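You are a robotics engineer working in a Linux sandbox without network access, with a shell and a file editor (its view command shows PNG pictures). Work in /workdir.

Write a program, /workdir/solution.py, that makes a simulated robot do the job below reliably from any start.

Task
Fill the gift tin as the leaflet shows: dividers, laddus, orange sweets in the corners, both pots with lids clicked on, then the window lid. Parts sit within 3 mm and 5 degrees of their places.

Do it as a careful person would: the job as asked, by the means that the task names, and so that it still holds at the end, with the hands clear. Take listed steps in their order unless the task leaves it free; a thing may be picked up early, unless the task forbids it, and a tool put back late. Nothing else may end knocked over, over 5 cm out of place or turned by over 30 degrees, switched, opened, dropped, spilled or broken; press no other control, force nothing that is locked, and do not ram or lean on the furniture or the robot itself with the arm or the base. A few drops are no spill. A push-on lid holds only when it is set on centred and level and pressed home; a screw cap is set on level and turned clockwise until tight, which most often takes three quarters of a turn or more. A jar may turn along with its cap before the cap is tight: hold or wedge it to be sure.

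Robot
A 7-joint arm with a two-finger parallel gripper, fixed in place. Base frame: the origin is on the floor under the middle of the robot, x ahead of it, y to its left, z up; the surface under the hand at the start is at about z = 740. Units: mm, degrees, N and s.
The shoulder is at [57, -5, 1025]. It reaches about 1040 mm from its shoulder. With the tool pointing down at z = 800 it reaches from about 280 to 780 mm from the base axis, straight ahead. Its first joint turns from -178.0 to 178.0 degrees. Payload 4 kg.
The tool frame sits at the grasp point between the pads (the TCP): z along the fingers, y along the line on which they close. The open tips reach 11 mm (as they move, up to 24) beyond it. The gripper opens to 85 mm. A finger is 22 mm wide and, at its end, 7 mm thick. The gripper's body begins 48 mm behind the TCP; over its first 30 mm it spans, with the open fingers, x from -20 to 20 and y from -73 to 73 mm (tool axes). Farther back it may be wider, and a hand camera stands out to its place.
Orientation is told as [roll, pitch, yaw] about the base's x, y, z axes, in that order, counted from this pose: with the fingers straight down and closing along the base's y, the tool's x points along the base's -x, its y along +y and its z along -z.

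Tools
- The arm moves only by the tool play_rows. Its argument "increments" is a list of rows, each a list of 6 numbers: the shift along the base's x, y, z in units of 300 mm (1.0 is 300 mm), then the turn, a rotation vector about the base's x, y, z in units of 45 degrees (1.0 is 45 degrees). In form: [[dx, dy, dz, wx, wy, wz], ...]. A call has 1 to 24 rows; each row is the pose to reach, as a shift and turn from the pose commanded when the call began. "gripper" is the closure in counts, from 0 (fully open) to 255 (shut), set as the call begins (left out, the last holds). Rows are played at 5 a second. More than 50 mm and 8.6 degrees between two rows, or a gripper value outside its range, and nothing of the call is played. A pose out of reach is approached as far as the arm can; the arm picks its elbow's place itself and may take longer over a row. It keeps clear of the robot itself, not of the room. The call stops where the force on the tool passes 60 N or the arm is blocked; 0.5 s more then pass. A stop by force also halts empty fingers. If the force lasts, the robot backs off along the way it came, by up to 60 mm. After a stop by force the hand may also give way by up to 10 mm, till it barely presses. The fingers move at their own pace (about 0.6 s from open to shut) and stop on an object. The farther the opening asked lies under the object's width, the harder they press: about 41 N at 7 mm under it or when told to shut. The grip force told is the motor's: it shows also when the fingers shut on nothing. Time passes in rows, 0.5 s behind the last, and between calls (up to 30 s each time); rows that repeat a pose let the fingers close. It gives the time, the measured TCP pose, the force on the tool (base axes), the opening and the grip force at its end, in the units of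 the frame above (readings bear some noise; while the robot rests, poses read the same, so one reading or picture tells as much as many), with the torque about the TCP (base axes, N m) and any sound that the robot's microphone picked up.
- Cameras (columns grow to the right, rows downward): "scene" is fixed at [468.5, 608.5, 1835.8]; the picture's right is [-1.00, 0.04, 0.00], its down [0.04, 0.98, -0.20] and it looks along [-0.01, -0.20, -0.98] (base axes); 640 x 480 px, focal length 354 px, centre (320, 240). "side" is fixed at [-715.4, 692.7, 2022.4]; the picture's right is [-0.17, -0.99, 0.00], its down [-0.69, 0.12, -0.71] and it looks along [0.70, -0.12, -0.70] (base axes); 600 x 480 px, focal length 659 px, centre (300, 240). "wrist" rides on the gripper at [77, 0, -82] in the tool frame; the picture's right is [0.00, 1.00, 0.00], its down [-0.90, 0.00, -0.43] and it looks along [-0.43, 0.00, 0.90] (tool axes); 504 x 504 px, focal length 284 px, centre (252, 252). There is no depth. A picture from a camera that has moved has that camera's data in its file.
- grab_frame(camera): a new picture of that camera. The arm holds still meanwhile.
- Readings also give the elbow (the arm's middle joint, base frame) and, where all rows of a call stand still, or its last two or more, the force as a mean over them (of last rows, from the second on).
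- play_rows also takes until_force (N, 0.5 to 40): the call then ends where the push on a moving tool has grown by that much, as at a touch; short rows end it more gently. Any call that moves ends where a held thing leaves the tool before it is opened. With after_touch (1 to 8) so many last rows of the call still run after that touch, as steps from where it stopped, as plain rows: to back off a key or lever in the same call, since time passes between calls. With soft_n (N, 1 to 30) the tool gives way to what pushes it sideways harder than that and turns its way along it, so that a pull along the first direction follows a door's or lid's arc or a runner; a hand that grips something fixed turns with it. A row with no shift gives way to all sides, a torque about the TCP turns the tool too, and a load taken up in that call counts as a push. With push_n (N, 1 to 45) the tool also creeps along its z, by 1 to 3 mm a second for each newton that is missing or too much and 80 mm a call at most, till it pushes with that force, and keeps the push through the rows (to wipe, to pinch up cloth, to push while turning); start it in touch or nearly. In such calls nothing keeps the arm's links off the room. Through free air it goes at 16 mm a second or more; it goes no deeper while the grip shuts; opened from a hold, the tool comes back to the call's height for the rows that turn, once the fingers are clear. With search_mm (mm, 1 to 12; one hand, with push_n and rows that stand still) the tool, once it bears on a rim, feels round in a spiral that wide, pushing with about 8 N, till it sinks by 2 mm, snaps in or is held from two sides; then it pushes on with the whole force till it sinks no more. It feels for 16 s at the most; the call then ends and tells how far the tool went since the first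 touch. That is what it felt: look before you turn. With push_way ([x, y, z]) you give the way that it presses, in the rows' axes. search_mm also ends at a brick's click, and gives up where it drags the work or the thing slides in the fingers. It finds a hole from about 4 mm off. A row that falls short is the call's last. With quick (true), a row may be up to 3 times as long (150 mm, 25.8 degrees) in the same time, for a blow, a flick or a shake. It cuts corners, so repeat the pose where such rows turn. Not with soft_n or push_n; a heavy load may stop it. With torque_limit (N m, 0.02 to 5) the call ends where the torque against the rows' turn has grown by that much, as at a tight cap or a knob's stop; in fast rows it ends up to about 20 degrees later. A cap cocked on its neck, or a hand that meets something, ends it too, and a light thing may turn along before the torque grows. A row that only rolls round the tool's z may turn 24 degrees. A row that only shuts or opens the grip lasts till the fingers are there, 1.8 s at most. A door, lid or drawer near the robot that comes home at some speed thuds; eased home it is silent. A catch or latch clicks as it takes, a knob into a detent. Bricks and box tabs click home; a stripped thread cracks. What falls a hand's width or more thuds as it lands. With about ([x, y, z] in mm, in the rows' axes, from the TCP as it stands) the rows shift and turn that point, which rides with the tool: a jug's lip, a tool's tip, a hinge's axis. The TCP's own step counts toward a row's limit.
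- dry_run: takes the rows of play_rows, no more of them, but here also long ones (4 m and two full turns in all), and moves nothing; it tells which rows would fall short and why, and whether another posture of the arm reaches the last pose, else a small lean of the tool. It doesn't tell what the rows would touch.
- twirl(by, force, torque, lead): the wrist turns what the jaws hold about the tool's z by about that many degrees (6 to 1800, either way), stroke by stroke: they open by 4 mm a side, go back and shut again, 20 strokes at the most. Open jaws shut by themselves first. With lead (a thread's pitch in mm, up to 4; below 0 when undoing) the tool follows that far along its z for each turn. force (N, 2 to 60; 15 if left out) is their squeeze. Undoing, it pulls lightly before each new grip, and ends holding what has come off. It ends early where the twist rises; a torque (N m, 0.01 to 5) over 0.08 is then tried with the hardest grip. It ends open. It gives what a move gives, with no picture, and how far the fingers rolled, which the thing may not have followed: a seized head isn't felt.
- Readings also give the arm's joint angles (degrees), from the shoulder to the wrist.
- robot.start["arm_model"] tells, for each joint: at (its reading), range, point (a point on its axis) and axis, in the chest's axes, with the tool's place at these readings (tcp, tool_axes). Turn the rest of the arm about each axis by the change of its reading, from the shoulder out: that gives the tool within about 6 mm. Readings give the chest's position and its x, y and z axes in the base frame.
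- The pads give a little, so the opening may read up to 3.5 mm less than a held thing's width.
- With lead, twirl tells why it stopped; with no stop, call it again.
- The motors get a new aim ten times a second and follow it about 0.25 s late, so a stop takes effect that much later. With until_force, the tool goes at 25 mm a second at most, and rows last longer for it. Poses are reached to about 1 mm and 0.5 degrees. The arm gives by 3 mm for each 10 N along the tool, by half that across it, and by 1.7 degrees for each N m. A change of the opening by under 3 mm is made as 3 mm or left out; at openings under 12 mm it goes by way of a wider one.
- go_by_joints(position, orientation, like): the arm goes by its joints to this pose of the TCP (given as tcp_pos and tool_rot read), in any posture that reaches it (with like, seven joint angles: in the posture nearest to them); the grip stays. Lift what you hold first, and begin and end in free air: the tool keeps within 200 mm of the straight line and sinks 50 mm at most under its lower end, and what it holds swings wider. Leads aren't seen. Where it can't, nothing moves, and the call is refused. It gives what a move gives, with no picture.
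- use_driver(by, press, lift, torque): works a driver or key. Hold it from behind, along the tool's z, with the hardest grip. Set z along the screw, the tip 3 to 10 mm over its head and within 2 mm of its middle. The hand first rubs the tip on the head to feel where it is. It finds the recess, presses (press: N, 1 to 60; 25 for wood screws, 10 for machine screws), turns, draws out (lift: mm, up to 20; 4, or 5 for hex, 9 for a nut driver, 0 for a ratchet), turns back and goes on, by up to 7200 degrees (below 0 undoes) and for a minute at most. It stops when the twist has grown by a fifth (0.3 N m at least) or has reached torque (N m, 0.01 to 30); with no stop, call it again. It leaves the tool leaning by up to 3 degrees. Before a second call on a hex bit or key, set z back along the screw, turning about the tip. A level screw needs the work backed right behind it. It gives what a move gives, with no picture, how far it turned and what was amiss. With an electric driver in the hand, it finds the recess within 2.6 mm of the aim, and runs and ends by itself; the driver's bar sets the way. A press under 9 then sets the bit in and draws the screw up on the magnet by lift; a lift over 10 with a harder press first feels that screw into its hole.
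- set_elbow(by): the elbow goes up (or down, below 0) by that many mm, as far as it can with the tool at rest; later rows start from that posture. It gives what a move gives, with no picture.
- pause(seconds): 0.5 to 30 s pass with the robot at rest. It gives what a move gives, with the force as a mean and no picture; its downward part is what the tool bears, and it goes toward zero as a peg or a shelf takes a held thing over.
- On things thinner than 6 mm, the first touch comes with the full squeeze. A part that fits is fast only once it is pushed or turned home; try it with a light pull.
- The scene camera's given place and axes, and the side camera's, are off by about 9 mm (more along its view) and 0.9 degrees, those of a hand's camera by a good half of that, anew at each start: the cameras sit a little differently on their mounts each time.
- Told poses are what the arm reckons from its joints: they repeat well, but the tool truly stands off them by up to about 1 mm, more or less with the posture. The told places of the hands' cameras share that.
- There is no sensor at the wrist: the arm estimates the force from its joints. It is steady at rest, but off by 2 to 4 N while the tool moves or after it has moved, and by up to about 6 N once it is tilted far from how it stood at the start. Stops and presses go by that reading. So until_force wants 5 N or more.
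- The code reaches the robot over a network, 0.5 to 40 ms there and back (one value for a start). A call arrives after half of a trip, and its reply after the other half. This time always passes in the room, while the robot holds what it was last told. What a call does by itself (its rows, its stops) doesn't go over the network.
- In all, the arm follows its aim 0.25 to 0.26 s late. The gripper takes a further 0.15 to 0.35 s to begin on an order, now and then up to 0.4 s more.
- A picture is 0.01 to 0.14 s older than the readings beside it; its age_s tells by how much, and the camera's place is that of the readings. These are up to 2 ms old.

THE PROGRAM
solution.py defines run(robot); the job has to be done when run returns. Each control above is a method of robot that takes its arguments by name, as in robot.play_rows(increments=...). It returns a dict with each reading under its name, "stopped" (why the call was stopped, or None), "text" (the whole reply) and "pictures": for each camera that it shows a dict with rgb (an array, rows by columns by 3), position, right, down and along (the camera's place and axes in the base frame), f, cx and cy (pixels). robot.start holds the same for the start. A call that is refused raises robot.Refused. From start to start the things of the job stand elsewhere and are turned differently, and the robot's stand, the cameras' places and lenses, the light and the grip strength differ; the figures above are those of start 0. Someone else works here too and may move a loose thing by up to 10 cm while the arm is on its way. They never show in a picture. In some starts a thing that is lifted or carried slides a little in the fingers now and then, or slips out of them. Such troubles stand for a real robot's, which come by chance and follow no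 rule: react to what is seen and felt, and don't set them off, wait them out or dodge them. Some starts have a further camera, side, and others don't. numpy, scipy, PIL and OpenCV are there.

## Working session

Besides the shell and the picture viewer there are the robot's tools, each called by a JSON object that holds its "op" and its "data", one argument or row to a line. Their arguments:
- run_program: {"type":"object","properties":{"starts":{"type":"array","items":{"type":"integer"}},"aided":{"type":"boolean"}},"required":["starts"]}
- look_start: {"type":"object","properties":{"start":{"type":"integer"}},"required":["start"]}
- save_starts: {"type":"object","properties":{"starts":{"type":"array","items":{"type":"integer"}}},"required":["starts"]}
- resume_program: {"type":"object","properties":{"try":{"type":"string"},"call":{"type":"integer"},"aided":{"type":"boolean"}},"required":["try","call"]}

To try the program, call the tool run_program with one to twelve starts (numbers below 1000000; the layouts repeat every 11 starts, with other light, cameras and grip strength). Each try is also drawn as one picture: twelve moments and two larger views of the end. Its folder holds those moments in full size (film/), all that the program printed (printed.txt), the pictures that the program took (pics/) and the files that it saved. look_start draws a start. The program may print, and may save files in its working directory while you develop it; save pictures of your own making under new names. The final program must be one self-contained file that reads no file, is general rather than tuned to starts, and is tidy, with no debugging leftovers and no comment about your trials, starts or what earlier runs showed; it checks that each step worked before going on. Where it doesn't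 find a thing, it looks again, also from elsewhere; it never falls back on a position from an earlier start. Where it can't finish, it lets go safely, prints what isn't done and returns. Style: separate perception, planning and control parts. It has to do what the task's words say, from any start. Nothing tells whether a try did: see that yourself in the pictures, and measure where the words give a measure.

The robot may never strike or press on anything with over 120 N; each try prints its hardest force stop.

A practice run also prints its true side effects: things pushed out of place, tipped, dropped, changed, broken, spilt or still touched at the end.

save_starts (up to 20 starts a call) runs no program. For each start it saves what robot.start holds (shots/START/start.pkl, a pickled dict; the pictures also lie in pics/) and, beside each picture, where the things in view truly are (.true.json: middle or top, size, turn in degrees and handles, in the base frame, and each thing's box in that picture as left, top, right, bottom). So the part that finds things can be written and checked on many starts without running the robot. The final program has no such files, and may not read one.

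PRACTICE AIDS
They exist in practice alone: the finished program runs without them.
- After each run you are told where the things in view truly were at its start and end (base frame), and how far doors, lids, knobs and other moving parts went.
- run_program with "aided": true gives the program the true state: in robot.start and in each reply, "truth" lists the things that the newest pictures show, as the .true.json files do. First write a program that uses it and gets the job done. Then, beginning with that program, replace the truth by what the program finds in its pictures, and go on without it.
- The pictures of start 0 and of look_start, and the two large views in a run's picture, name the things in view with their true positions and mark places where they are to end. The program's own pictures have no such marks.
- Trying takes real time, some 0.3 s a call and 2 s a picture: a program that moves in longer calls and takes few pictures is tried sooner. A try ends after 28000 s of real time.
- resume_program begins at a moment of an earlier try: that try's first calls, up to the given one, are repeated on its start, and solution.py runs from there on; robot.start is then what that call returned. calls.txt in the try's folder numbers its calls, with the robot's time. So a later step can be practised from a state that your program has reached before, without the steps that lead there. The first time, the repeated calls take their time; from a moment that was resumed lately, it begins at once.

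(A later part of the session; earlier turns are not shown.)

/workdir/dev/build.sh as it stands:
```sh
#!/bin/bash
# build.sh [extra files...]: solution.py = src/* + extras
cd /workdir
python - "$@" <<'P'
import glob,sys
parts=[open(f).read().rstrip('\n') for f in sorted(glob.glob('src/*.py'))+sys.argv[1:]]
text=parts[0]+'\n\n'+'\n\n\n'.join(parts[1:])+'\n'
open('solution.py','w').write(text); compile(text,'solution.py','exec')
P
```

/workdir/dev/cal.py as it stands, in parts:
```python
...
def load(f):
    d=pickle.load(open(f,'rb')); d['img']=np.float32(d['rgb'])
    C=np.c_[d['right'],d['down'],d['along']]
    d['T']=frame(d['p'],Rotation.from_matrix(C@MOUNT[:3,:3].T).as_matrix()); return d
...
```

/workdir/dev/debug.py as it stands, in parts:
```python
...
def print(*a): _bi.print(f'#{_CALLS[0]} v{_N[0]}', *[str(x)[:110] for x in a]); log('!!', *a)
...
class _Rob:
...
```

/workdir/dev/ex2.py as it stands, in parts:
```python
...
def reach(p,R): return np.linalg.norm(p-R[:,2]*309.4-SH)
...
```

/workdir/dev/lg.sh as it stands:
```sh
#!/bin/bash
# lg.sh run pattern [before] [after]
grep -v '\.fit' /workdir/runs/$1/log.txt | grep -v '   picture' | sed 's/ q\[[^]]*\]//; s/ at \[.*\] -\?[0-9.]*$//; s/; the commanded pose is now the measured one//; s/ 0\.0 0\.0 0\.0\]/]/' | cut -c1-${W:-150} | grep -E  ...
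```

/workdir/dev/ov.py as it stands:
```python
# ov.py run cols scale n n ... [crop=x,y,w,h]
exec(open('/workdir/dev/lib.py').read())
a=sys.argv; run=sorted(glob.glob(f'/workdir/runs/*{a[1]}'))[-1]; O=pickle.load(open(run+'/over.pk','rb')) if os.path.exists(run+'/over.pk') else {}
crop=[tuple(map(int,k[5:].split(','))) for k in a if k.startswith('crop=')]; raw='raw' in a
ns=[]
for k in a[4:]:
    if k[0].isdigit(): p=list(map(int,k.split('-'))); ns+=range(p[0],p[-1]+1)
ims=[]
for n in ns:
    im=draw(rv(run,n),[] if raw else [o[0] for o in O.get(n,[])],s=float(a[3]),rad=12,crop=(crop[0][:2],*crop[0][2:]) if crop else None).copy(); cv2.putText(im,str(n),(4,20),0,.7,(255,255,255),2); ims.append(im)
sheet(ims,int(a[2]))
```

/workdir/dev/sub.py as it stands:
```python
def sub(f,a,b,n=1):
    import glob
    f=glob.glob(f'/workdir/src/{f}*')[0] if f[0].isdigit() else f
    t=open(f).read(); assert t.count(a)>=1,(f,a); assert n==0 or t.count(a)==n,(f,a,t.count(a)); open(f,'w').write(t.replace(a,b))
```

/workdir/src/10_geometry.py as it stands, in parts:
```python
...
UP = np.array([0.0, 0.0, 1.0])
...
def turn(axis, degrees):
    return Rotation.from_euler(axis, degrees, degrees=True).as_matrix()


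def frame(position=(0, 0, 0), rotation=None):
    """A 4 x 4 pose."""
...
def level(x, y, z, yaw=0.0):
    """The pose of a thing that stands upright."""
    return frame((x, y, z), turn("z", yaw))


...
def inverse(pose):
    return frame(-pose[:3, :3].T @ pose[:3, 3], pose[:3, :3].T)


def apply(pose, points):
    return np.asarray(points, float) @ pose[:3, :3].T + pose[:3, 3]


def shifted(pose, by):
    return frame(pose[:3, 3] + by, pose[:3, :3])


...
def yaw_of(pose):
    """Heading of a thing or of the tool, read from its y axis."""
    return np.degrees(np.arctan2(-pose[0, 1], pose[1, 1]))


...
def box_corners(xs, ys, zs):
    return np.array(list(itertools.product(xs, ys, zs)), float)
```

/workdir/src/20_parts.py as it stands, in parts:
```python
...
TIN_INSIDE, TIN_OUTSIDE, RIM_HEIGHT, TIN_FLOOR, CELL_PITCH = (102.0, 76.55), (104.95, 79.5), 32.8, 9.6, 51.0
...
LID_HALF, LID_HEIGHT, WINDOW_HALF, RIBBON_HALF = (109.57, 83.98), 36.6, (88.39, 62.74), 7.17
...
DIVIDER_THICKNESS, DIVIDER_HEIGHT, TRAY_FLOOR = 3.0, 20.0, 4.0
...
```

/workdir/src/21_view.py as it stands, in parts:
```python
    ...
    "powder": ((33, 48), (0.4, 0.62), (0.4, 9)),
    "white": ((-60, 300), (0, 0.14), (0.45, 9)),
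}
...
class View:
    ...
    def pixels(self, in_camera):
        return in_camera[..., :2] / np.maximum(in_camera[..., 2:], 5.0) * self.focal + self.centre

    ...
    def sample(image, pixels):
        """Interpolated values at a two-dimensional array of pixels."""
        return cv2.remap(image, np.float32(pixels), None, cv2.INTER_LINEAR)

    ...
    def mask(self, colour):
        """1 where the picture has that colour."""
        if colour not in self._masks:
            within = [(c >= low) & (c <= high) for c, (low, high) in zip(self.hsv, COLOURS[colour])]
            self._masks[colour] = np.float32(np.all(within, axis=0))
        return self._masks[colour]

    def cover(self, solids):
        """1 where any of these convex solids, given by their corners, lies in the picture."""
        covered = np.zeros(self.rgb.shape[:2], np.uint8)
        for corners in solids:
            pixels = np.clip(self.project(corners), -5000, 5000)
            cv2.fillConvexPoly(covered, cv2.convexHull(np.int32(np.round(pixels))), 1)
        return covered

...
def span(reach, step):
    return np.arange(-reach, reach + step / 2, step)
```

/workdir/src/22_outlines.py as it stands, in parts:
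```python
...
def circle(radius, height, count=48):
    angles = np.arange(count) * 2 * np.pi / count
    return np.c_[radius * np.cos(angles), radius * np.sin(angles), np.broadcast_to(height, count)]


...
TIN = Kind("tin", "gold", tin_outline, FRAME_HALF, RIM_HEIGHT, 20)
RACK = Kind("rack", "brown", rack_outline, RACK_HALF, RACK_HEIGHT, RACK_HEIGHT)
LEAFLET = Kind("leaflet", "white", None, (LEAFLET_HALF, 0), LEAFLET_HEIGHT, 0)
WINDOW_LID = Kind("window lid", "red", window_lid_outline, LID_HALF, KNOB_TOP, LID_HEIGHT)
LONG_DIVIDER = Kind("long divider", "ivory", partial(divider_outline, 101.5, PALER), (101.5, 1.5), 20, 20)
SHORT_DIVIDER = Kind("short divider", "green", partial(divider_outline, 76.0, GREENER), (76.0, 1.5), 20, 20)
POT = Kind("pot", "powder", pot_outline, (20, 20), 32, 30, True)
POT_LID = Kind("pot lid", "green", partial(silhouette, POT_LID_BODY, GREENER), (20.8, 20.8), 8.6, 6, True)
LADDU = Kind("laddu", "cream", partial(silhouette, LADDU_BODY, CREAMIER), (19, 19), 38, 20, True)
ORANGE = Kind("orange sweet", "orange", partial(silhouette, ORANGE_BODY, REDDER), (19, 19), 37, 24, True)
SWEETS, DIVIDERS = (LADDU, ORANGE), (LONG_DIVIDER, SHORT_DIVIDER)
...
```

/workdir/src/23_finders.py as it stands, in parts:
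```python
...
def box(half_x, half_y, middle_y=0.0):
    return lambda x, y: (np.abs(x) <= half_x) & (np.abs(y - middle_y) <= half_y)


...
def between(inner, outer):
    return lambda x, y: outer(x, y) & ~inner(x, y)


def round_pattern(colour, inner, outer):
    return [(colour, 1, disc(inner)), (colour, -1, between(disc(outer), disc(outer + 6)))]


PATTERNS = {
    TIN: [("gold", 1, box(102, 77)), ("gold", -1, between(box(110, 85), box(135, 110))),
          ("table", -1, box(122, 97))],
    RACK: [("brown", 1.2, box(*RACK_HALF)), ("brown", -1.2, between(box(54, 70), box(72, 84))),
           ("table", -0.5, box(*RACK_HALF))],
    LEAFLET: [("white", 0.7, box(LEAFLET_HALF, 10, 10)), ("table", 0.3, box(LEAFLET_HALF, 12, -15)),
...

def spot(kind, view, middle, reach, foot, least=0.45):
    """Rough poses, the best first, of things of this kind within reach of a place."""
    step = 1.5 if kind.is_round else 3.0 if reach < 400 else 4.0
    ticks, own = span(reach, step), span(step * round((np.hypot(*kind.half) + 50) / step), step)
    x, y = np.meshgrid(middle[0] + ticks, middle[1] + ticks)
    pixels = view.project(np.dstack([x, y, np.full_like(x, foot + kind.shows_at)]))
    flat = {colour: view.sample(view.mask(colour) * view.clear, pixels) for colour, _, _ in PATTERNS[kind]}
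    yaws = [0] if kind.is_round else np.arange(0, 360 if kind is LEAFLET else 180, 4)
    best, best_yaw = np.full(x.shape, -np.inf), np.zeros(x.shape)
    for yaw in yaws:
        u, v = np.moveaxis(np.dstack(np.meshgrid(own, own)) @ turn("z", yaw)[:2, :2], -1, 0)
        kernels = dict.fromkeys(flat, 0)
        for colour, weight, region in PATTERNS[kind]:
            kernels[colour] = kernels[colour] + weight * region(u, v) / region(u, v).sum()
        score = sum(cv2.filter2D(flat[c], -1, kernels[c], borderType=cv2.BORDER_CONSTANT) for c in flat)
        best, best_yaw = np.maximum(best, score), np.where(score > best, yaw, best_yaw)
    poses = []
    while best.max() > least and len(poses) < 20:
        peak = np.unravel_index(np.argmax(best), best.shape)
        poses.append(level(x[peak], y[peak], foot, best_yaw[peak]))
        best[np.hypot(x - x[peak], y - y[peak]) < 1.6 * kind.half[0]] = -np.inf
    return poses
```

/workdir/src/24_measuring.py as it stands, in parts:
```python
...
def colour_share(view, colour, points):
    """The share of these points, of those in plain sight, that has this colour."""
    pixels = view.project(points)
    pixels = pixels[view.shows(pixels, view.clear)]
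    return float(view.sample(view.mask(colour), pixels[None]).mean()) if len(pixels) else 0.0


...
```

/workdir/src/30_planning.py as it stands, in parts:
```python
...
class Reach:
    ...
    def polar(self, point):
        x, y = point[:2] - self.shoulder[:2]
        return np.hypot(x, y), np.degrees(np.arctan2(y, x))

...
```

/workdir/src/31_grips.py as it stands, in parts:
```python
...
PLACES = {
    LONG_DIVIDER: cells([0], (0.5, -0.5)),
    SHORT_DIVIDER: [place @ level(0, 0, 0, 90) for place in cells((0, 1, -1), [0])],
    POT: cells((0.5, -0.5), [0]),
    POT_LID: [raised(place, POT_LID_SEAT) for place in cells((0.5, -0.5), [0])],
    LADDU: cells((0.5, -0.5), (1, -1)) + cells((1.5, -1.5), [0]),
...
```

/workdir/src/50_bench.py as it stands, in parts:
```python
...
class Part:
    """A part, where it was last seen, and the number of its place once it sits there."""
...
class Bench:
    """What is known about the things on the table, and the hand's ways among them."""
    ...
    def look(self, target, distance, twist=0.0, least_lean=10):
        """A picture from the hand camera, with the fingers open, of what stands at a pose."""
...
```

{"op": "run_program", "data": {
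  "starts": [22,23,24],
  "aided": true
}}

```text
start 22: the program ran to its end; ended at 248 s after 130 calls; force stops 0; side effects: none; picture: runs/013_start22/film.png
truly, at the start (base frame, mm): long divider middle [643.0, 304.0, 762.0], turned 33.0 degrees; long divider middle [658.0, 282.0, 762.0], turned 33.0 degrees; short divider middle [673.0, 259.0, 762.0], turned 33.0 degrees; short divider middle [687.0, 236.0, 762.0], turned 33.0 degrees; short divider middle [702.0, 214.0, 762.0], turned 33.0 degrees; rava laddu middle [134.0, 655.0, 762.0], turned -42.0 degrees; rava laddu middle [184.0, 609.0, 762.0], turned -42.0 degrees; rava laddu middle [233.0, 564.0, 762.0], turned -42.0 degrees; rava laddu middle [283.0, 519.0, 762.0], turned -42.0 degrees; rava laddu middle [180.0, 705.0, 762.0], turned -42.0 degrees; rava laddu middle [230.0, 660.0, 762.0], turned -42.0 degrees; kesari sweet middle [279.0, 614.0, 762.0], turned -42.0 degrees; kesari sweet middle [328.0, 569.0, 762.0], turned -42.0 degrees; kesari sweet middle [226.0, 755.0, 762.0], turned -42.0 degrees; kesari sweet middle [276.0, 710.0, 762.0], turned -42.0 degrees; nut powder pot middle [325.0, 664.0, 760.0], turned -42.0 degrees
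truly, at the end (base frame, mm): long divider middle [537.0, 468.0, 760.0], turned 135.0 degrees; long divider middle [501.0, 432.0, 760.0], turned 135.0 degrees; short divider middle [673.0, 259.0, 762.0], turned 33.0 degrees; short divider middle [687.0, 236.0, 762.0], turned 33.0 degrees; short divider middle [699.0, 218.0, 760.0], turned 33.0 degrees; rava laddu middle [134.0, 655.0, 762.0], turned -42.0 degrees; rava laddu middle [184.0, 609.0, 762.0], turned -42.0 degrees; rava laddu middle [233.0, 564.0, 762.0], turned -42.0 degrees; rava laddu middle [283.0, 519.0, 762.0], turned -42.0 degrees; rava laddu middle [180.0, 705.0, 762.0], turned -42.0 degrees; rava laddu middle [230.0, 660.0, 762.0], turned -42.0 degrees; kesari sweet middle [279.0, 614.0, 762.0], turned -42.0 degrees; kesari sweet middle [328.0, 569.0, 762.0], turned -42.0 degrees; kesari sweet middle [226.0, 755.0, 762.0], turned -42.0 degrees; kesari sweet middle [276.0, 710.0, 762.0], turned -42.0 degrees; nut powder pot middle [325.0, 664.0, 760.0], turned -42.0 degrees
#89 v17 Short divider: stopped in row 4: the held thing left the tool; the commanded pose is now the measured one.
#99 v19 Short divider: the fingers didn't get it.
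#116 v23 Short divider: the fingers didn't get it.
#127 v25 Short divider: the fingers didn't get it.
#128 v25 Giving up: the fingers didn't get it. Not done: short divider, pot, pot lid, laddu, orange sweet, window lid

start 23: the program ran to its end; ended at 904 s after 485 calls; force stops 0; side effects: none; picture: runs/013_start23/film.png
truly, at the start (base frame, mm): long divider middle [626.0, -321.0, 762.0], turned 5.0 degrees; long divider middle [628.0, -348.0, 762.0], turned 5.0 degrees; short divider middle [630.0, -375.0, 762.0], turned 5.0 degrees; short divider middle [632.0, -402.0, 762.0], turned 5.0 degrees; short divider middle [634.0, -429.0, 762.0], turned 5.0 degrees; rava laddu middle [614.0, 250.0, 762.0], turned -84.0 degrees; rava laddu middle [621.0, 184.0, 762.0], turned -84.0 degrees; rava laddu middle [629.0, 117.0, 762.0], turned -84.0 degrees; rava laddu middle [636.0, 51.0, 762.0], turned -84.0 degrees; rava laddu middle [681.0, 258.0, 762.0], turned -84.0 degrees; rava laddu middle [689.0, 191.0, 762.0], turned -84.0 degrees; kesari sweet middle [696.0, 125.0, 762.0], turned -84.0 degrees; kesari sweet middle [704.0, 58.0, 762.0], turned -84.0 degrees; kesari sweet middle [749.0, 265.0, 762.0], turned -84.0 degrees; kesari sweet middle [756.0, 199.0, 762.0], turned -84.0 degrees; nut powder pot middle [764.0, 132.0, 760.0], turned -84.0 degrees
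truly, at the end (base frame, mm): long divider middle [662.0, -151.0, 760.0], turned 90.0 degrees; long divider middle [610.0, -151.0, 760.0], turned -90.0 degrees; short divider middle [636.0, -202.0, 760.0], turned 0.0 degrees; short divider middle [636.0, -100.0, 760.0], turned 0.0 degrees; short divider middle [636.0, -151.0, 760.0], turned 0.0 degrees; rava laddu middle [585.0, -176.0, 768.0], turned -90.0 degrees; rava laddu middle [687.0, -176.0, 768.0], turned -90.0 degrees; rava laddu middle [636.0, -74.0, 768.0], turned -89.0 degrees; rava laddu middle [635.0, -227.0, 768.0], turned -93.0 degrees; rava laddu middle [585.0, -125.0, 768.0], turned -90.0 degrees; rava laddu middle [688.0, -125.0, 768.0], turned -90.0 degrees; kesari sweet middle [586.0, -227.0, 768.0], turned -90.0 degrees; kesari sweet middle [688.0, -228.0, 768.0], turned -88.0 degrees; kesari sweet middle [585.0, -74.0, 768.0], turned -91.0 degrees; kesari sweet middle [686.0, -75.0, 768.0], turned -91.0 degrees; nut powder pot middle [636.0, -126.0, 766.0], turned -89.0 degrees
#484 v74 The tin is filled and closed.

start 24: the program ran to its end; ended at 871 s after 484 calls; force stops 0; side effects: none; picture: runs/013_start24/film.png
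truly, at the start (base frame, mm): long divider middle [575.0, -389.0, 762.0], turned -1.0 degrees; long divider middle [575.0, -416.0, 762.0], turned -1.0 degrees; short divider middle [574.0, -443.0, 762.0], turned -1.0 degrees; short divider middle [574.0, -470.0, 762.0], turned -1.0 degrees; short divider middle [573.0, -497.0, 762.0], turned -1.0 degrees; rava laddu middle [590.0, 222.0, 762.0], turned -102.0 degrees; rava laddu middle [576.0, 157.0, 762.0], turned -102.0 degrees; rava laddu middle [562.0, 91.0, 762.0], turned -102.0 degrees; rava laddu middle [548.0, 26.0, 762.0], turned -102.0 degrees; rava laddu middle [656.0, 208.0, 762.0], turned -102.0 degrees; rava laddu middle [642.0, 143.0, 762.0], turned -102.0 degrees; kesari sweet middle [628.0, 77.0, 762.0], turned -102.0 degrees; kesari sweet middle [614.0, 12.0, 762.0], turned -102.0 degrees; kesari sweet middle [723.0, 194.0, 762.0], turned -102.0 degrees; kesari sweet middle [709.0, 129.0, 762.0], turned -102.0 degrees; nut powder pot middle [695.0, 63.0, 760.0], turned -102.0 degrees
truly, at the end (base frame, mm): long divider middle [662.0, -201.0, 760.0], turned -90.0 degrees; long divider middle [610.0, -201.0, 760.0], turned -90.0 degrees; short divider middle [636.0, -252.0, 760.0], turned 0.0 degrees; short divider middle [636.0, -151.0, 760.0], turned 0.0 degrees; short divider middle [636.0, -201.0, 760.0], turned 0.0 degrees; rava laddu middle [585.0, -227.0, 768.0], turned -90.0 degrees; rava laddu middle [687.0, -227.0, 768.0], turned -90.0 degrees; rava laddu middle [637.0, -130.0, 768.0], turned -84.0 degrees; rava laddu middle [635.0, -278.0, 768.0], turned -83.0 degrees; rava laddu middle [585.0, -176.0, 768.0], turned -91.0 degrees; rava laddu middle [687.0, -175.0, 768.0],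 turned -87.0 degrees; kesari sweet middle [579.0, -276.0, 769.0], turned -96.0 degrees; kesari sweet middle [614.0, 12.0, 762.0], turned -102.0 degrees; kesari sweet middle [582.0, -123.0, 768.0], turned -91.0 degrees; kesari sweet middle [687.0, -124.0, 768.0], turned -90.0 degrees; nut powder pot middle [636.0, -175.0, 766.0], turned -98.0 degrees
#447 v67 Orange sweet: stopped in row 14: the held thing left the tool; the commanded pose is now the measured one.
#468 v71 Orange sweet: no orange sweet shows in its place.
#477 v74 Orange sweet: there is no room to take it.
#483 v76 Orange sweet: no orange sweet shows in its place.
#483 v76 Giving up: no orange sweet shows in its place. Not done: orange sweet, window lid
```

```bash
cd /workdir; dev/lg.sh 013_start23 'sits|centre|snap|cap |!!' | cut -c1-100 | tr '\n' ';' | sed 's/  */ /g'; echo; echo; W=135 dev/lg.sh 013_start22 'held thing left' 7 14 | head -40;  W=135 dev/lg.sh 013_start24 'held thing left' 2 44 | grep -v 'rim' | head -50
```

```text
 sits True long divider 0 [0.0 1.0 1.2 0.1 0.0 0.0];--; sits True long divider 1 [0.0 -1.0 2.0];--; sits True short divider 0 [0.2 0.0 0.2 0.0 0.1 0.0];--; sits True short divider 1 [0.5 0.0 -0.6 0.0 -0.4 0.0];--; sits True short divider 2 [0.2 0.0 0.6 0.0 0.4 0.0];--; sits True pot 0 [0.9 0.2 0.0];--; sits True pot 1 [0.6 -0.8 0.0];--; cap True [1.5 -0.5 -0.3 0.0 -0.4 -0.1];--; #216 n=6 push_=30 z=811.7 e[0.0 0.0 -1.3 -0.1 -0.3 0.0] F[-8 2 31] gap 14.7/14 g2 heard: snap;--; sits False pot lid 0 [3.9 -1.3 0.0]; centre pot lid;--; sits True pot lid 0 [-0.4 -0.3 0.0];--; cap True [0.9 -0.2 0.6 -0.1 -0.4 0.0];--; #256 n=6 push_=30 z=811.6 e[1.5 -0.7 -0.6 -0.1 -0.5 0.0] F[-4 4 30] gap 14.7/14 g1 heard: snap;--; sits False pot lid 1 [1.7 -1.9 0.0]; centre pot lid;--; sits True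 pot lid 1 [0.5 0.7 0.0];--; sits True laddu 0 [0.2 -0.1 0.0];--; sits True laddu 1 [0.9 0.1 0.0];--; sits True laddu 2 [0.1 0.5 0.0];--; sits True laddu 3 [0.4 0.5 0.0];--; sits True laddu 4 [-0.2 0.8 0.0];--; sits True laddu 5 [-0.3 0.7 0.0];--; sits True orange sweet 0 [-0.2 0.1 0.0];--; sits True orange sweet 1 [-1.1 -0.6 0.0];--; sits True orange sweet 2 [0.7 0.1 0.0];--; sits False orange sweet 3 [0.2 1.9 0.0]; centre orange sweet;--; sits True orange sweet 3 [1.2 -0.4 0.0];--; sits True window lid 0 [0.4 0.3 0.0 0.0 -0.1 -0.3];!! The tin is filled and closed.;

  plan 0.3 at [702.1 213.5 752.1] lean 0 twist 15 spin 180 side 0 stretch 675
   #83 n=9 z=844.9 e[-0.2 -0.1 -0.4 0.1 0.3 0.2] F[-2 1 0] gap 85.1/85 g0 
   fit short divider v17 x[0.0 -0.1 0.0] 83/88 c1.00
  plan 0.3 at [702.1 213.4 752.1] lean 0 twist 15 spin 180 side 0 stretch 675
   #86 n=1 z=830.7 e[0.2 -0.4 0.4 -0.1 -0.2 0.2] F[-1 0 -1] gap 15.8/16 g0 
   #87 n=16 until=7 z=785.3 e[-0.2 -0.1 0.0 -0.2 -0.1 0.1] F[-2 1 2] gap 15.8/16 g0 
   #88 n=3 z=785.5 e[-0.2 -0.1 0.2 -0.1 -0.1 0.1] F[-2 1 2] gap 2.6/0 g26 
   #89 n=4 z=835.7 e[0.0 0.3 0.2 0.0 -0.1 0.0] F[-1 0 1] gap 0.0/0 g24 stopped in row 4: the held thing left the tool
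!! Short divider: stopped in row 4: the held thing left the tool.
  forget short divider [702.3 213.7 740.1]
   #90 n=3 z=835.7 e[-0.1 0.3 0.1 0.0 -0.1 0.1] F[-1 0 1] gap 11.9/12 g0 
===== short divider 0 t=195
   #91 n=3 z=897.7 e[-0.1 0.0 -0.2 0.2 0.1 -0.1] F[-1 -1 0] gap 85.1/85 g0 
   fit rack v18 x[-0.6 -0.2 0.0 0.0 0.0 0.9] 67/80 c0.00
   fit short divider v18 x[0.0 0.0 0.0] 0/0 c0.00
   fit short divider v18 x[0.0 0.0 0.0] 0/0 c0.00
   fit short divider v18 x[0.0 0.0 0.0] 0/15 c0.00
  plan 0.3 at [702.2 213.8 752.1] lean 0 twist 15 spin 180 side 0 stretch 676
   #94 n=3 z=845.9 e[0.9 0.3 0.6 -0.1 -0.1 0.0] F[-1 0 -1] gap 85.1/85 g0 
   fit short divider v19 x[-1.2 -0.2 0.0 0.0 0.0 0.1] 40/88 c0.93
  plan 0.3 at [701.3 213.0 752.1] lean 0 twist 15 spin 180 side 0 stretch 675
   #97 n=1 z=829.6 e[0.0 0.2 -0.7 0.0 -0.1 0.0] F[-1 1 1] gap 37.6/16 g2 
   #98 n=15 until=7 z=786.2 e[0.1 0.4 0.9 0.1 -0.1 0.0] F[1 0 1] gap 16.5/16 g0 
   #445 n=3 z=786.7 e[-0.2 -0.2 0.2 0.0 -0.2 -0.1] F[0 0 2] gap 36.0/28 g25 
   #446 n=5 z=844.7 e[0.9 0.4 0.0 0.0 -0.2 -0.1] F[0 0 0] gap 36.0/28 g25 
   #447 n=24 z=847.3 e[43.4 136.1 9.4 -0.1 0.0 -4.8] F[1 2 1] gap 28.0/28 g0 stopped in row 14: the held thing left the tool
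!! Orange sweet: stopped in row 14: the held thing left the tool.
  forget orange sweet [628.9 -141.5 740.5]
   #448 n=3 z=847.3 e[0.0 0.1 0.0 -0.1 0.0 0.0] F[2 2 0] gap 40.7/41 g0 
===== orange sweet 2 t=826
   #449 n=5 z=959.4 e[-0.2 0.0 -0.2 -0.1 -0.2 0.0] F[1 -1 -2] gap 85.3/85 g0 
  plan 5.2 at [608.3 -127.5 773.5] lean 0 twist 13 spin 0 side -90 stretch 572
   #452 n=3 z=875.0 e[0.4 0.4 -0.6 0.1 0.1 0.1] F[2 1 0] gap 85.3/85 g0 
   fit orange sweet v69 x[0.1 2.4 0.0] 15/48 c0.98
   fit orange sweet v69 x[0.2 1.2 0.0] 22/48 c0.99
  plan 5.2 at [607.2 -127.3 773.5] lean 0 twist 13 spin 0 side -90 stretch 571
   #455 n=1 z=860.4 e[-0.2 0.3 -0.2 0.2 0.1 0.1] F[1 0 0] gap 52.4/52 g0 
   #456 n=15 until=7 z=815.2 e[-0.3 0.2 -0.4 0.2 0.1 0.1] F[1 0 2] gap 52.4/52 g0 
   #457 n=3 z=815.5 e[0.6 0.0 0.0 0.1 0.1 0.1] F[1 0 2] gap 37.9/28 g31 
   #458 n=3 z=845.3 e[0.2 0.5 0.7 0.1 0.0 0.1] F[1 0 1] gap 37.9/28 g30 
   #459 n=14 z=833.2 e[0.4 -0.3 0.0 -0.3 0.0 -0.1] F[0 -1 2] gap 37.9/28 g31 
   TRUTH held kesari sweet [588.0, -277.0, 812.0] d[2.2 0.8 2.5] yaw -93.0 tilt 39
   fit orange sweet v70 x[-0.2 4.4 -2.1] 9/38 c0.48
   #462 n=1 z=831.1 e[-0.5 -0.3 -0.1 -0.3 0.0 -0.1] F[1 -1 1] gap 37.9/28 g30 
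   #463 n=14 until=6 z=798.0 e[-0.5 0.3 0.7 0.2 -0.1 -0.1] F[-1 1 4] gap 37.9/28 g31 
  lower True [-0.5 0.3 5.8 0.2 -0.1 -0.1]
   #464 n=3 z=797.1 e[0.8 0.1 -0.4 0.1 -0.1 -0.1] F[0 0 1] gap 40.7/41 g0 
   #465 n=3 z=826.9 e[-0.4 0.6 0.1 0.1 0.0 0.0] F[1 0 2] gap 40.7/41 g0 
   #466 n=6 z=843.8 e[-0.3 -0.2 -0.2 0.0 -0.4 -0.2] F[1 1 0] gap 85.3/85 g0 
   TRUTH placed kesari sweet [579.0, -276.0, 769.0] d[-6.0 1.6 0.4] yaw -96.0 tilt 76
   fit orange sweet v71 x[0.1 0.9 0.0] 8/48 c0.54
   fit orange sweet v71 x[1.0 2.6 0.0] 14/48 c0.57
  forget orange sweet [584.6 -277.2 756.0]
!! Orange sweet: no orange sweet shows in its place.
===== orange sweet 2 t=855
   #469 n=4 z=975.5 e[-0.3 -0.2 0.5 0.0 0.0 -0.1] F[0 0 -1] gap 85.3/85 g0 
  plan 5.4 at [578.1 -276.4 756.8] lean 0 twist -17 spin 0 side -135 stretch 593
   #472 n=4 z=857.8 e[0.5 -0.4 -1.1 0.0 0.4 0.0] F[1 1 3] gap 85.3/85 g0 
   fit orange sweet v73 x[-0.8 -4.9 0.0] 17/48 c0.49
   fit orange sweet v73 x[-3.1 -3.7 0.0] 12/48 c0.64
  forget orange sweet [578.1 -276.4 756.8]
   #475 n=4 z=975.3 e[0.0 0.3 -0.5 -0.1 -0.2 0.3] F[2 1 -2] gap 85.3/85 g0 
  forget orange sweet [576.7 -275.7 750.1]
!! Orange sweet: there is no room to take it.
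===== orange sweet 2 t=863
   #478 n=1 z=968.9 e[-0.2 -0.1 -0.3 -0.2 -0.1 0.1] F[1 0 2] gap 85.3/85 g0 
   #481 n=4 z=843.5 e[0.1 0.0 -0.5 0.1 0.3 -0.1] F[0 0 1] gap 85.3/85 g0 
   TRUTH placed kesari sweet [579.0, -276.0, 769.0] d[-6.2 1.8 0.4] yaw -96.0 tilt 76
```

View /workdir/runs/013_start23/film.png

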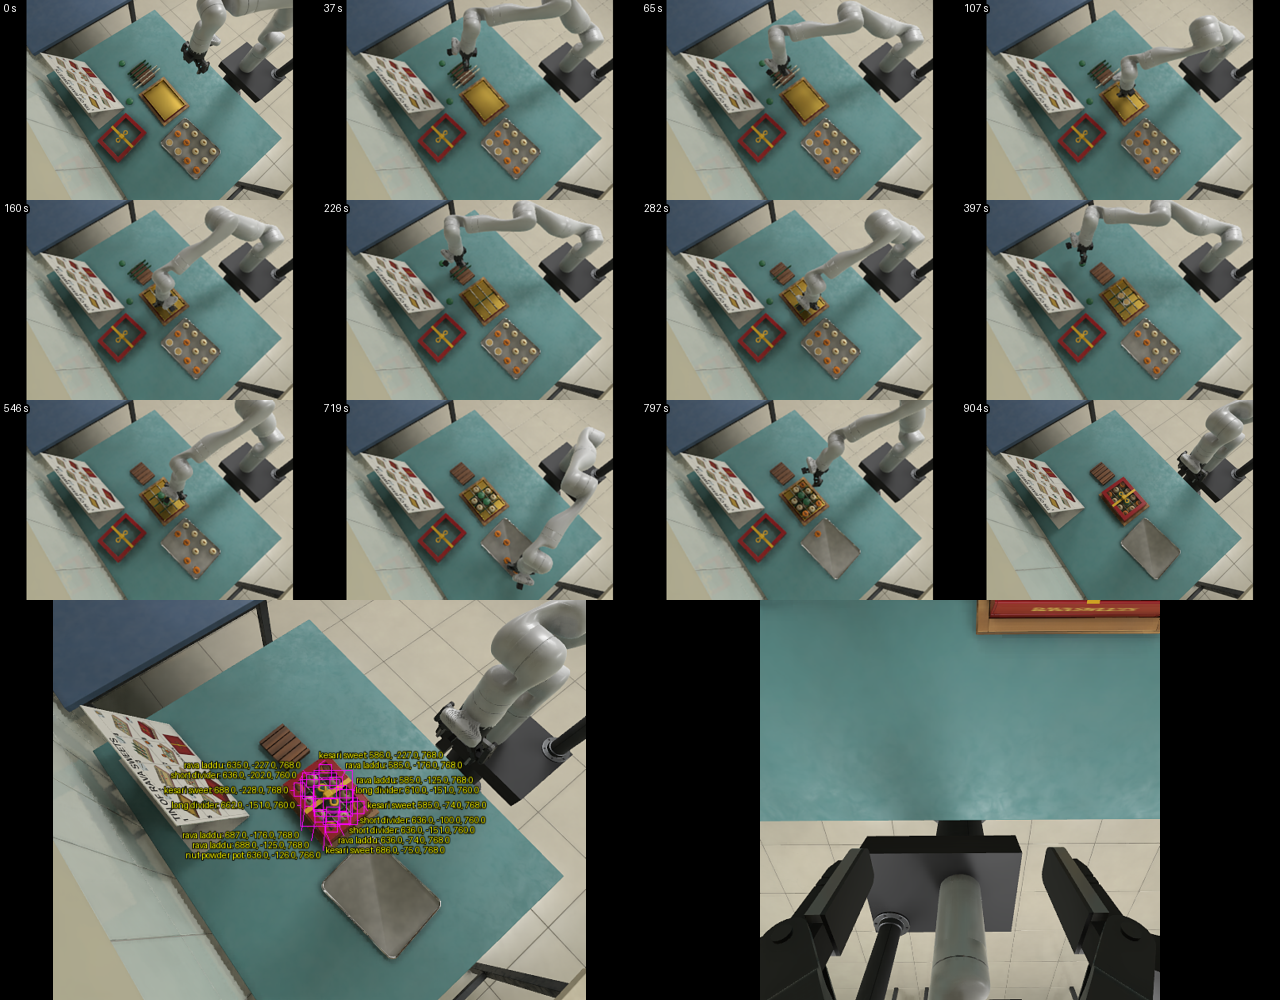

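```bash
cd /workdir; for r in runs/01[0-3]*; do awk -v r=${r#runs/} '/^=====/{k=$0; n++; s=""} /^   #/{match($0,/gap [0-9.]+/); g=substr($0,RSTART+4,RLENGTH-4); match($0,/z=[0-9.]+/); s=s" "$2":"substr($0,RSTART+2,5)"/"g} /held thing left|left the fingers/&&!/^!!.*stopped/{m=split(s,a," "); t=""; for(i=(m>4?m-4:1);i<=m;i++)t=t" "a[i]; match($0,/row [0-9]+/); print r,n,k,t,substr($0,RSTART,RLENGTH)}' $r/log.txt; done; python - <<'P'
import pickle
o=pickle.load(open('/workdir/shots/0/start.pkl','rb')); print(o['arm_model']['range'])
P
```

```text
010_start3 2 ===== long divider 1 t=118  n=15:845.0/84.9 n=1:830.8/16.4 n=16:785.0/16.4 n=3:785.1/2.8 n=4:835.3/0.0 row 4
010_start3 19 ===== orange sweet 0 t=684  n=16:796.7/52.4 n=3:799.0/32.9 n=1:799.2/32.5 n=1:801.3/30.4 n=2:801.4/30.1 row 2
010_start4 16 ===== orange sweet 0 t=616  n=1:831.9/52.4 n=16:786.6/52.4 n=3:786.6/36.1 n=5:844.2/36.1 n=14:845.3/31.2 row 4
012_start22 2 ===== long divider 1 t=132  n=2:808.7/2.6 n=17:805.7/2.6 n=17:802.5/2.6 n=17:799.6/2.6 n=17:796.6/0.0 row 12
012_start22 23 ===== window lid 0 t=1340  n=2:871.8/85.1 n=1:856.8/50.5 n=16:811.2/50.5 n=3:812.7/22.1 n=5:871.2/0.0 row 5
012_start24 21 ===== orange sweet 3 t=792  n=9:847.1/85.3 n=1:831.5/52.4 n=15:786.6/52.4 n=3:786.7/36.8 n=5:844.5/27.6 row 5
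012_start27 18 ===== orange sweet 0 t=732  n=1:831.8/52.1 n=16:787.0/52.1 n=3:786.6/36.1 n=5:844.1/36.1 n=14:824.7/25.1 row 14
012_start30 13 ===== orange sweet 0 t=568  n=1:817.4/36.0 n=9:801.0/36.0 n=2:805.7/36.0 n=4:844.5/36.0 n=5:819.6/26.9 row 5
012_start30 15 ===== orange sweet 0 t=612  n=3:845.9/85.1 n=1:831.3/52.0 n=16:785.7/52.0 n=3:785.8/36.0 n=5:843.7/25.9 row 5
013_start22 3 ===== short divider 0 t=182  n=9:844.9/85.1 n=1:830.7/15.8 n=16:785.3/15.8 n=3:785.5/2.6 n=4:835.7/0.0 row 4
013_start24 18 ===== orange sweet 2 t=807  n=1:831.7/52.4 n=16:786.0/52.4 n=3:786.7/36.0 n=5:844.7/36.0 n=24:847.3/28.0 row 14
[[-175.0, 175.0], [-126.0, 126.0], [-175.0, 175.0], [2.0, 145.0], [-175.0, 175.0], [-117.0, 117.0], [-175.0, 175.0]]
```

```bash
cd /workdir; cat dev/t3.py; ls runs/013_start22/state* runs/013_start24/state* | tr '\n' ' ' | sed 's/runs\/013_start//g'; python dev/ov.py 013_start22 2 1.4 18 19 raw; cp /tmp/m1.png /tmp/a.png; python dev/ov.py 013_start24 3 1.86 68 69 71 raw crop=252,230,252,252; python -c "
import cv2,numpy as np
a,b=cv2.imread('/tmp/a.png'),cv2.imread('/tmp/m1.png'); w=min(a.shape[1],b.shape[1]); cv2.imwrite('/tmp/m1.png',np.vstack([a[:560,:w],b[:,:w]]))"
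```

```text
def run(robot):
    robot=_Rob(robot); b=Bench(robot); p=Packer(b); b.survey(); arm=b.arm
    for kind in (ORANGE, LADDU, POT):
        part=min(b.loose(kind), key=lambda q:b.reach.polar(q.pose[:3,3])[0])
        plan=p.plan(part,0)
        b.travel(raised(plan.grip,HOVER),OPEN_GAP); part.pose=confirm(kind,b.eyes.wrist(),part.pose)
        out=[]
        for tips in (4,8,11,14,16,18,20,22,24,26):
            grip=raised(grip_pose(kind,part.pose,heading_of(plan.grip),0),tips-HANDLING[kind].tips)
            arm.move([grip],5,gap=48); arm.grip(31); a=(arm.gap,_LAST[0]['gripper_force'],arm.pose[2,3]-tip_reach(arm.gap)-part.pose[2,3]); arm.rest(3)
            out.append(f'{tips}: h{a[2]:.1f} {a[0]} g{a[1]:.0f} -> {arm.gap} g{_LAST[0]["gripper_force"]:.0f} Fz{arm.force[2]:.0f}'); arm.grip(48)
        log('PROFILE',kind.name,*out,sep='\n ') if 0 else [log('PROFILE',kind.name,o) for o in out]
22/state_100.pk 22/state_117.pk 22/state_32.pk 22/state_57.pk 22/state_82.pk 22/state_90.pk 24/state_100.pk 24/state_125.pk 24/state_150.pk 24/state_167.pk 24/state_184.pk 24/state_219.pk 24/state_25.pk 24/state_257.pk 24/state_275.pk 24/state_309.pk 24/state_327.pk 24/state_345.pk 24/state_362.pk 24/state_405.pk 24/state_422.pk 24/state_439.pk 24/state_448.pk 24/state_468.pk 24/state_477.pk 24/state_50.pk 24/state_75.pk 
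```

View /tmp/m1.png

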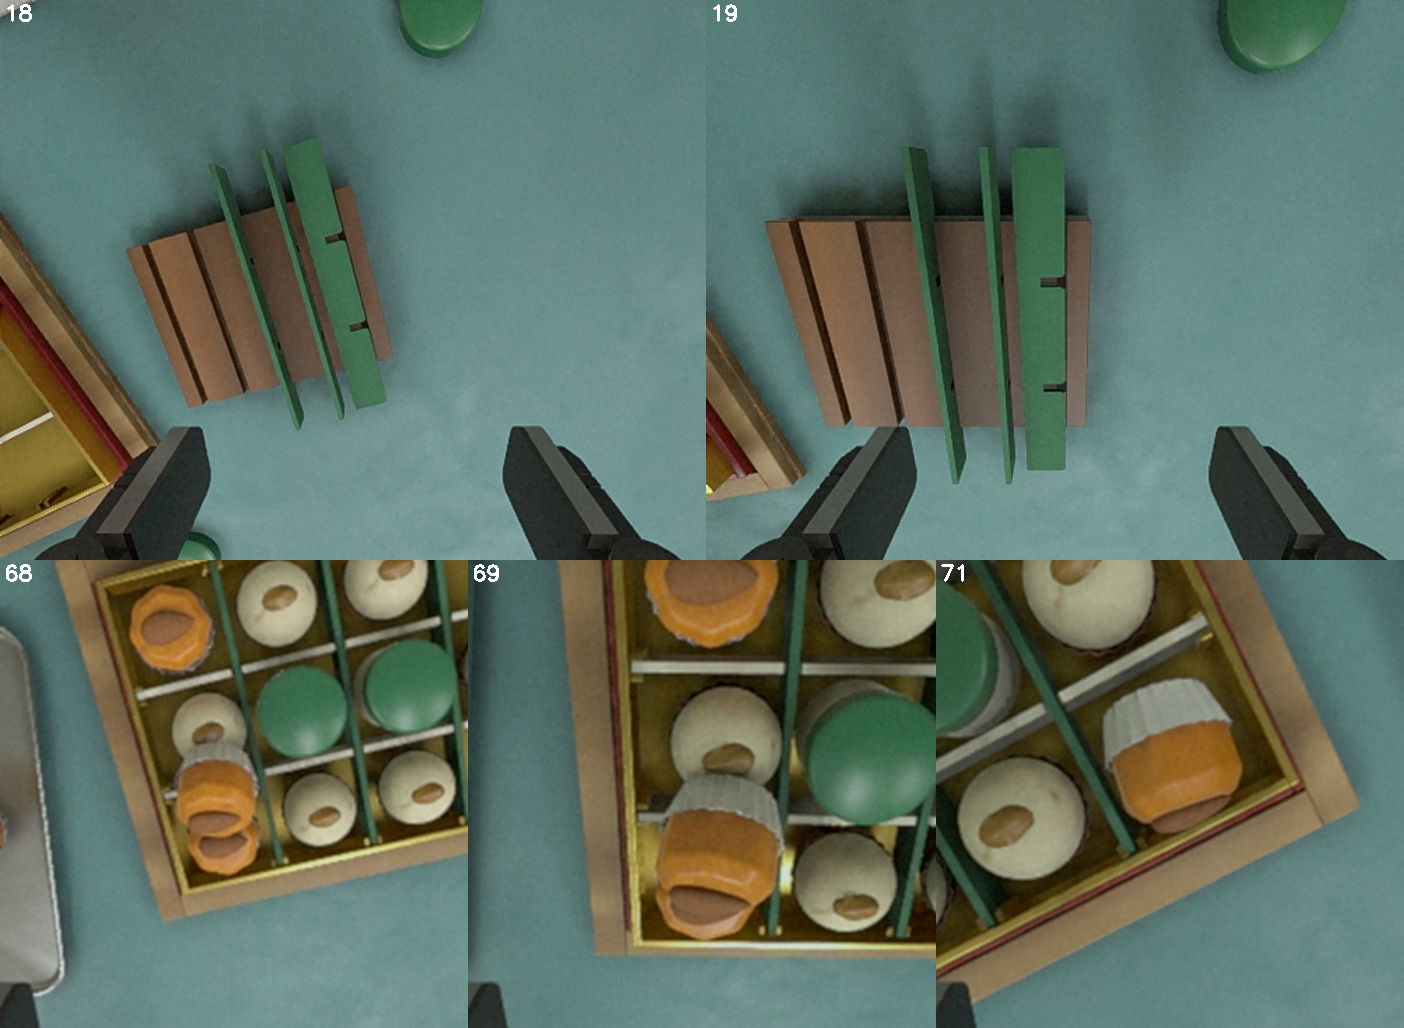

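```bash
cd /workdir; cat > src/25_strays.py <<'P'
# ----------------------------------------------------------------------------------------------
# Perception: parts that have fallen and may lie any way round. Their coloured surfaces are laid
# over several pictures, in many poses, and the pose that covers its colours best is kept.
# ----------------------------------------------------------------------------------------------

@dataclass
class Skin:
    """Patches of one colour on a part: their middles, and their normals scaled by weight and area."""

    colour: str
    points: np.ndarray
    normals: np.ndarray


def round_skin(colour, profile, weight=1.0, step=4.0):
    """A surface of revolution; its list of (radius, height) runs from the bottom up."""
    points, normals = [], []
    for start, end in itertools.pairwise(np.array(profile, float)):
        rings = int(np.linalg.norm(end - start) / step) + 1
        wider, higher = (end - start) / rings
        for radius, height in start + np.outer(np.arange(rings) + 0.5, (wider, higher)):
            count = int(2 * np.pi * radius / step) + 3
            points.append(circle(radius, height, count))
            normals.append(circle(higher, -wider, count) * weight * 2 * np.pi * radius / count)
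    return Skin(colour, np.vstack(points), np.vstack(normals))


def box_skin(colour, half, height, steps, hole=(0, 0)):
    """The faces of a box, less a hole that runs through its top and bottom."""
    size = np.array([2 * half[0], 2 * half[1], height])
    counts = np.ceil(size / steps)
    ticks = [((np.arange(n) + 0.5) / n - 0.5) * length for n, length in zip(counts, size)]
    points, normals = [], []
    for axis, sign in itertools.product(range(3), (1, -1)):
        face = box_corners(*[[sign * size[i] / 2] if i == axis else ticks[i] for i in range(3)])
        face = face[np.any(np.abs(face[:, :2]) >= hole, axis=1)]
        points.append(face + UP * height / 2)
        normals.append(np.tile(sign * np.eye(3)[axis] * np.prod(np.delete(size / counts, axis)), (len(face), 1)))
    return Skin(colour, np.vstack(points), np.vstack(normals))


CUP = [(0, 0), (14, 0), (18.8, 12.6)]
SKINS = {
    LONG_DIVIDER: [box_skin("grey", LONG_DIVIDER.half, DIVIDER_HEIGHT, (9, 1.5, 3))],
    SHORT_DIVIDER: [box_skin("green", SHORT_DIVIDER.half, DIVIDER_HEIGHT, (7, 1.5, 3))],
    POT: [round_skin("powder", [(16.5, 31), (0, 31)]), round_skin("grey", [(0, 0), (20, 0), (20, 23), (18, 32)], 0.5)],
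    POT_LID: [round_skin("green", [(0, 0), (20.8, 0), (20.8, 8.6), (0, 8.6)], step=3)],
    LADDU: [round_skin("cream", [(17.4, 12.6), (18.3, 18.4), (17.2, 24.7), (14, 30.2), (9.2, 34.2)]),
            round_skin("cocoa", CUP, 0.6)],
    ORANGE: [round_skin("orange", [(18, 12.6), (18, 28.1), (13, 33), (9, 33)]), round_skin("grey", CUP, 0.5)],
    WINDOW_LID: [box_skin("red", LID_HALF, LID_HEIGHT, (12, 12, 9), WINDOW_HALF)],
}
NOTCHES = {LONG_DIVIDER: box_corners((-CELL_PITCH, 0, CELL_PITCH), [0], (13, 15, 17)),
           SHORT_DIVIDER: box_corners((-CELL_PITCH / 2, CELL_PITCH / 2), [0], (3, 5, 7))}


def middle_of(kind, pose):
    return apply(pose, UP * (LID_HEIGHT if kind is WINDOW_LID else kind.height) / 2)


def colour_signs(view, kind, known):
    """For each colour of a kind: 1 where the view has it, -1 where not, 0 on known things that have it."""
    signs = {}
    for colour in (skin.colour for skin in SKINS[kind]):
        solids = [apply(pose, skin.points) for other, pose in known for skin in SKINS[other] if skin.colour == colour]
        explained = cv2.dilate(view.cover(solids), np.ones((5, 5), np.uint8))
        signs[colour] = (2 * view.mask(colour) - 1) * view.clear * (1 - explained)
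    return signs


def spot_strays(kind, view, middle, reach, table, known):
    """Rough poses, the best first, at which the view has colours of this kind that nothing known explains."""
    masks = {colour: np.maximum(signs, 0) for colour, signs in colour_signs(view, kind, known).items()}
    if kind in DIVIDERS:
        length = kind.half[0]
        patterns = [[(colour, 1, box(length - 5, 5)), (colour, -1, between(box(length, 14), box(length, 24)))]
                    for colour in masks]
    else:
        patterns = [round_pattern(colour, 12, 24) for colour in masks] if kind.is_round else [PATTERNS[kind][:3]]
    return [pose for pattern in patterns
            for pose in spot(kind, view, middle, reach, table, 0.4 if kind.is_round else 0.2, pattern, masks)[:2]]


def cover_scores(kind, view, signs, rotations, middles):
    """For each pose, the part's area in the picture that has the right colour, less the area that hasn't."""
    scores, to_camera = 0, inverse(view.camera)
    turned = np.float32(np.swapaxes(to_camera[:3, :3] @ rotations, 1, 2))
    for skin in SKINS[kind]:
        points = np.float32(skin.points - middle_of(kind, np.eye(4))) @ turned
        points += np.float32(apply(to_camera, middles))[:, None]
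        toward = -np.einsum("gni,gni->gn", np.float32(skin.normals) @ turned, points)
        areas = np.maximum(toward, 0) * view.focal ** 2 / np.maximum(points[..., 2], 20) ** 3
        scores = scores + (areas * view.sample(signs[skin.colour], view.pixels(points))).sum(1)
    return scores


def fit_skin(kind, views, rough, known, count=2500, keep=50):
    """The pose near a rough one in which a part of this kind shows, or None if none does."""
    chance, signs = np.random.default_rng(0), [colour_signs(view, kind, known) for view in views]
    shifts = np.array([12.0, 7.0, 12.0] if kind in DIVIDERS else [8.0, 8.0, 12.0])
    spins = np.array([90.0] * 3 if kind.is_round else [90.0, 4.0, 2.0] if kind in DIVIDERS else [5.0, 5.0, 3.0])
    axes = turn("z", yaw_of(rough @ level(0, 0, 0, 90)) - 90)
    rotations, middles = rough[None, :3, :3], middle_of(kind, rough)[None]
    for narrowing in 0.62 ** np.arange(9):
        parents = np.arange(count) % len(middles)
        spread = narrowing * chance.normal(size=(2, count, 3)) * (np.arange(count) >= len(middles))[:, None]
        rotations = Rotation.from_rotvec(spread[0] * spins @ axes.T, degrees=True).as_matrix() @ rotations[parents]
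        middles = middles[parents] + spread[1] * shifts @ axes.T
        blur = 1 + 2.5 * narrowing
        scores = sum(cover_scores(kind, view, {c: cv2.GaussianBlur(s[c] + 0.4 * narrowing * np.abs(s[c]), (0, 0), blur)
                                               for c in s}, rotations, middles) for view, s in zip(views, signs))
        best = np.argsort(-scores)[:keep]
        rotations, middles, score = rotations[best], middles[best], scores[best[0]]
    whole = sum(cover_scores(kind, view, dict.fromkeys(s, view.clear), rotations[:1], middles[:1])[0]
                for view, s in zip(views, signs))
    pose = frame(middles[0], rotations[0]) @ frame(-middle_of(kind, np.eye(4)))
    return pose if score > 0.25 * whole > 0 else None


def turned_over(kind, pose):
    return pose @ frame(UP * kind.height, turn("x", 180))


def right_way_up(kind, views, pose):
    """Tells the two long edges of a divider apart by its notches, unless it still stands."""
    if abs(pose[2, 2]) > 0.7 or kind is POT_LID:
        return pose if pose[2, 2] > 0 else turned_over(kind, pose)
    guesses = [way @ level(along, 0, 0) for way in (pose, turned_over(kind, pose)) for along in span(4, 0.5)]
    colour = SKINS[kind][0].colour
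    return min(guesses, key=lambda guess: sum(colour_share(view, colour, apply(guess, NOTCHES[kind])) for view in views)
               + 0.02 * np.linalg.norm(middle_of(kind, guess) - middle_of(kind, pose)))
P
python - <<'P'
exec(open('/workdir/dev/sub.py').read())
sub('21','''    "white":''','''    "cocoa": ((-10, 23), (0.28, 0.8), (0.06, 0.6)),
    "grey": ((-60, 300), (0, 0.22), (0.15, 9)),
    "white":''')
sub('23','''def spot(kind, view, middle, reach, foot, least=0.45):
    """Rough poses, the best first, of things of this kind within reach of a place."""
''','''def spot(kind, view, middle, reach, foot, least=0.45, pattern=None, masks=None):
    """Rough poses, the best first, of things of this kind within reach of a place."""
    pattern = pattern or PATTERNS[kind]
    masks = masks or {colour: view.mask(colour) * view.clear for colour, _, _ in pattern}
''')
sub('23','''    flat = {colour: view.sample(view.mask(colour) * view.clear, pixels) for colour, _, _ in PATTERNS[kind]}''','''    flat = {colour: view.sample(masks[colour], pixels) for colour, _, _ in pattern}''')
sub('23','''in PATTERNS[kind]:
            kernels''','''in pattern:
            kernels''')
P
cat > dev/resume.py <<'P'
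# practice overlay: go on from a saved bench state (RESUME = path of a state file)
def _restore(robot, path):
    st = _pk.load(open(path, 'rb')); kinds = {k.name: k for k in (TIN, RACK, LEAFLET, *PLACES)}
    first = _pk.load(open('/workdir/shots/0/start.pkl', 'rb'))
    robot.start = {**first, **robot.start, 'pictures': {'scene': 0}, 'stopped': None}; _LAST[0] = robot.start
    b = Bench(robot); b.table, b.tray_yaw, b.eyes.mount_error = st['table'], st['tray_yaw'], st['mount']
    b.fixtures = {kinds[k]: v for k, v in st['fixtures'].items()}; b.arm.aim, b.arm.asked_gap = st['aim'], st['gap']
    b.parts = [Part(kinds[p[0]], *p[1:]) for p in st['parts']]; b.missed_at = st.get('missed', [])
    return b
P
cat > dev/t6.py <<'P'
import glob as _g
def run(robot):
    robot=_Rob(robot); z=robot.start['tcp_pos']
    path,at=('013_start22/state_90.pk',(702,213)) if z[1]>0 else ('013_start24/state_448.pk',(608,-127)) if z[1]>-200 else ('013_start24/state_468.pk',(579,-276))
    b=_restore(robot,'/workdir/runs/'+path); t=level(*at,740)
    b.look(t,280,least_lean=16)
    R=turn('z',b.reach.polar(t[:3,3])[1])
    for a in ((-20,70,0),(50,0,0),(-20,-70,0)): b.look(shifted(t,R@a),200 if z[1]>0 else 175,least_lean=16)
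P
dev/build.sh dev/debug.py dev/resume.py dev/t6.py
```

```text
(no output)
```

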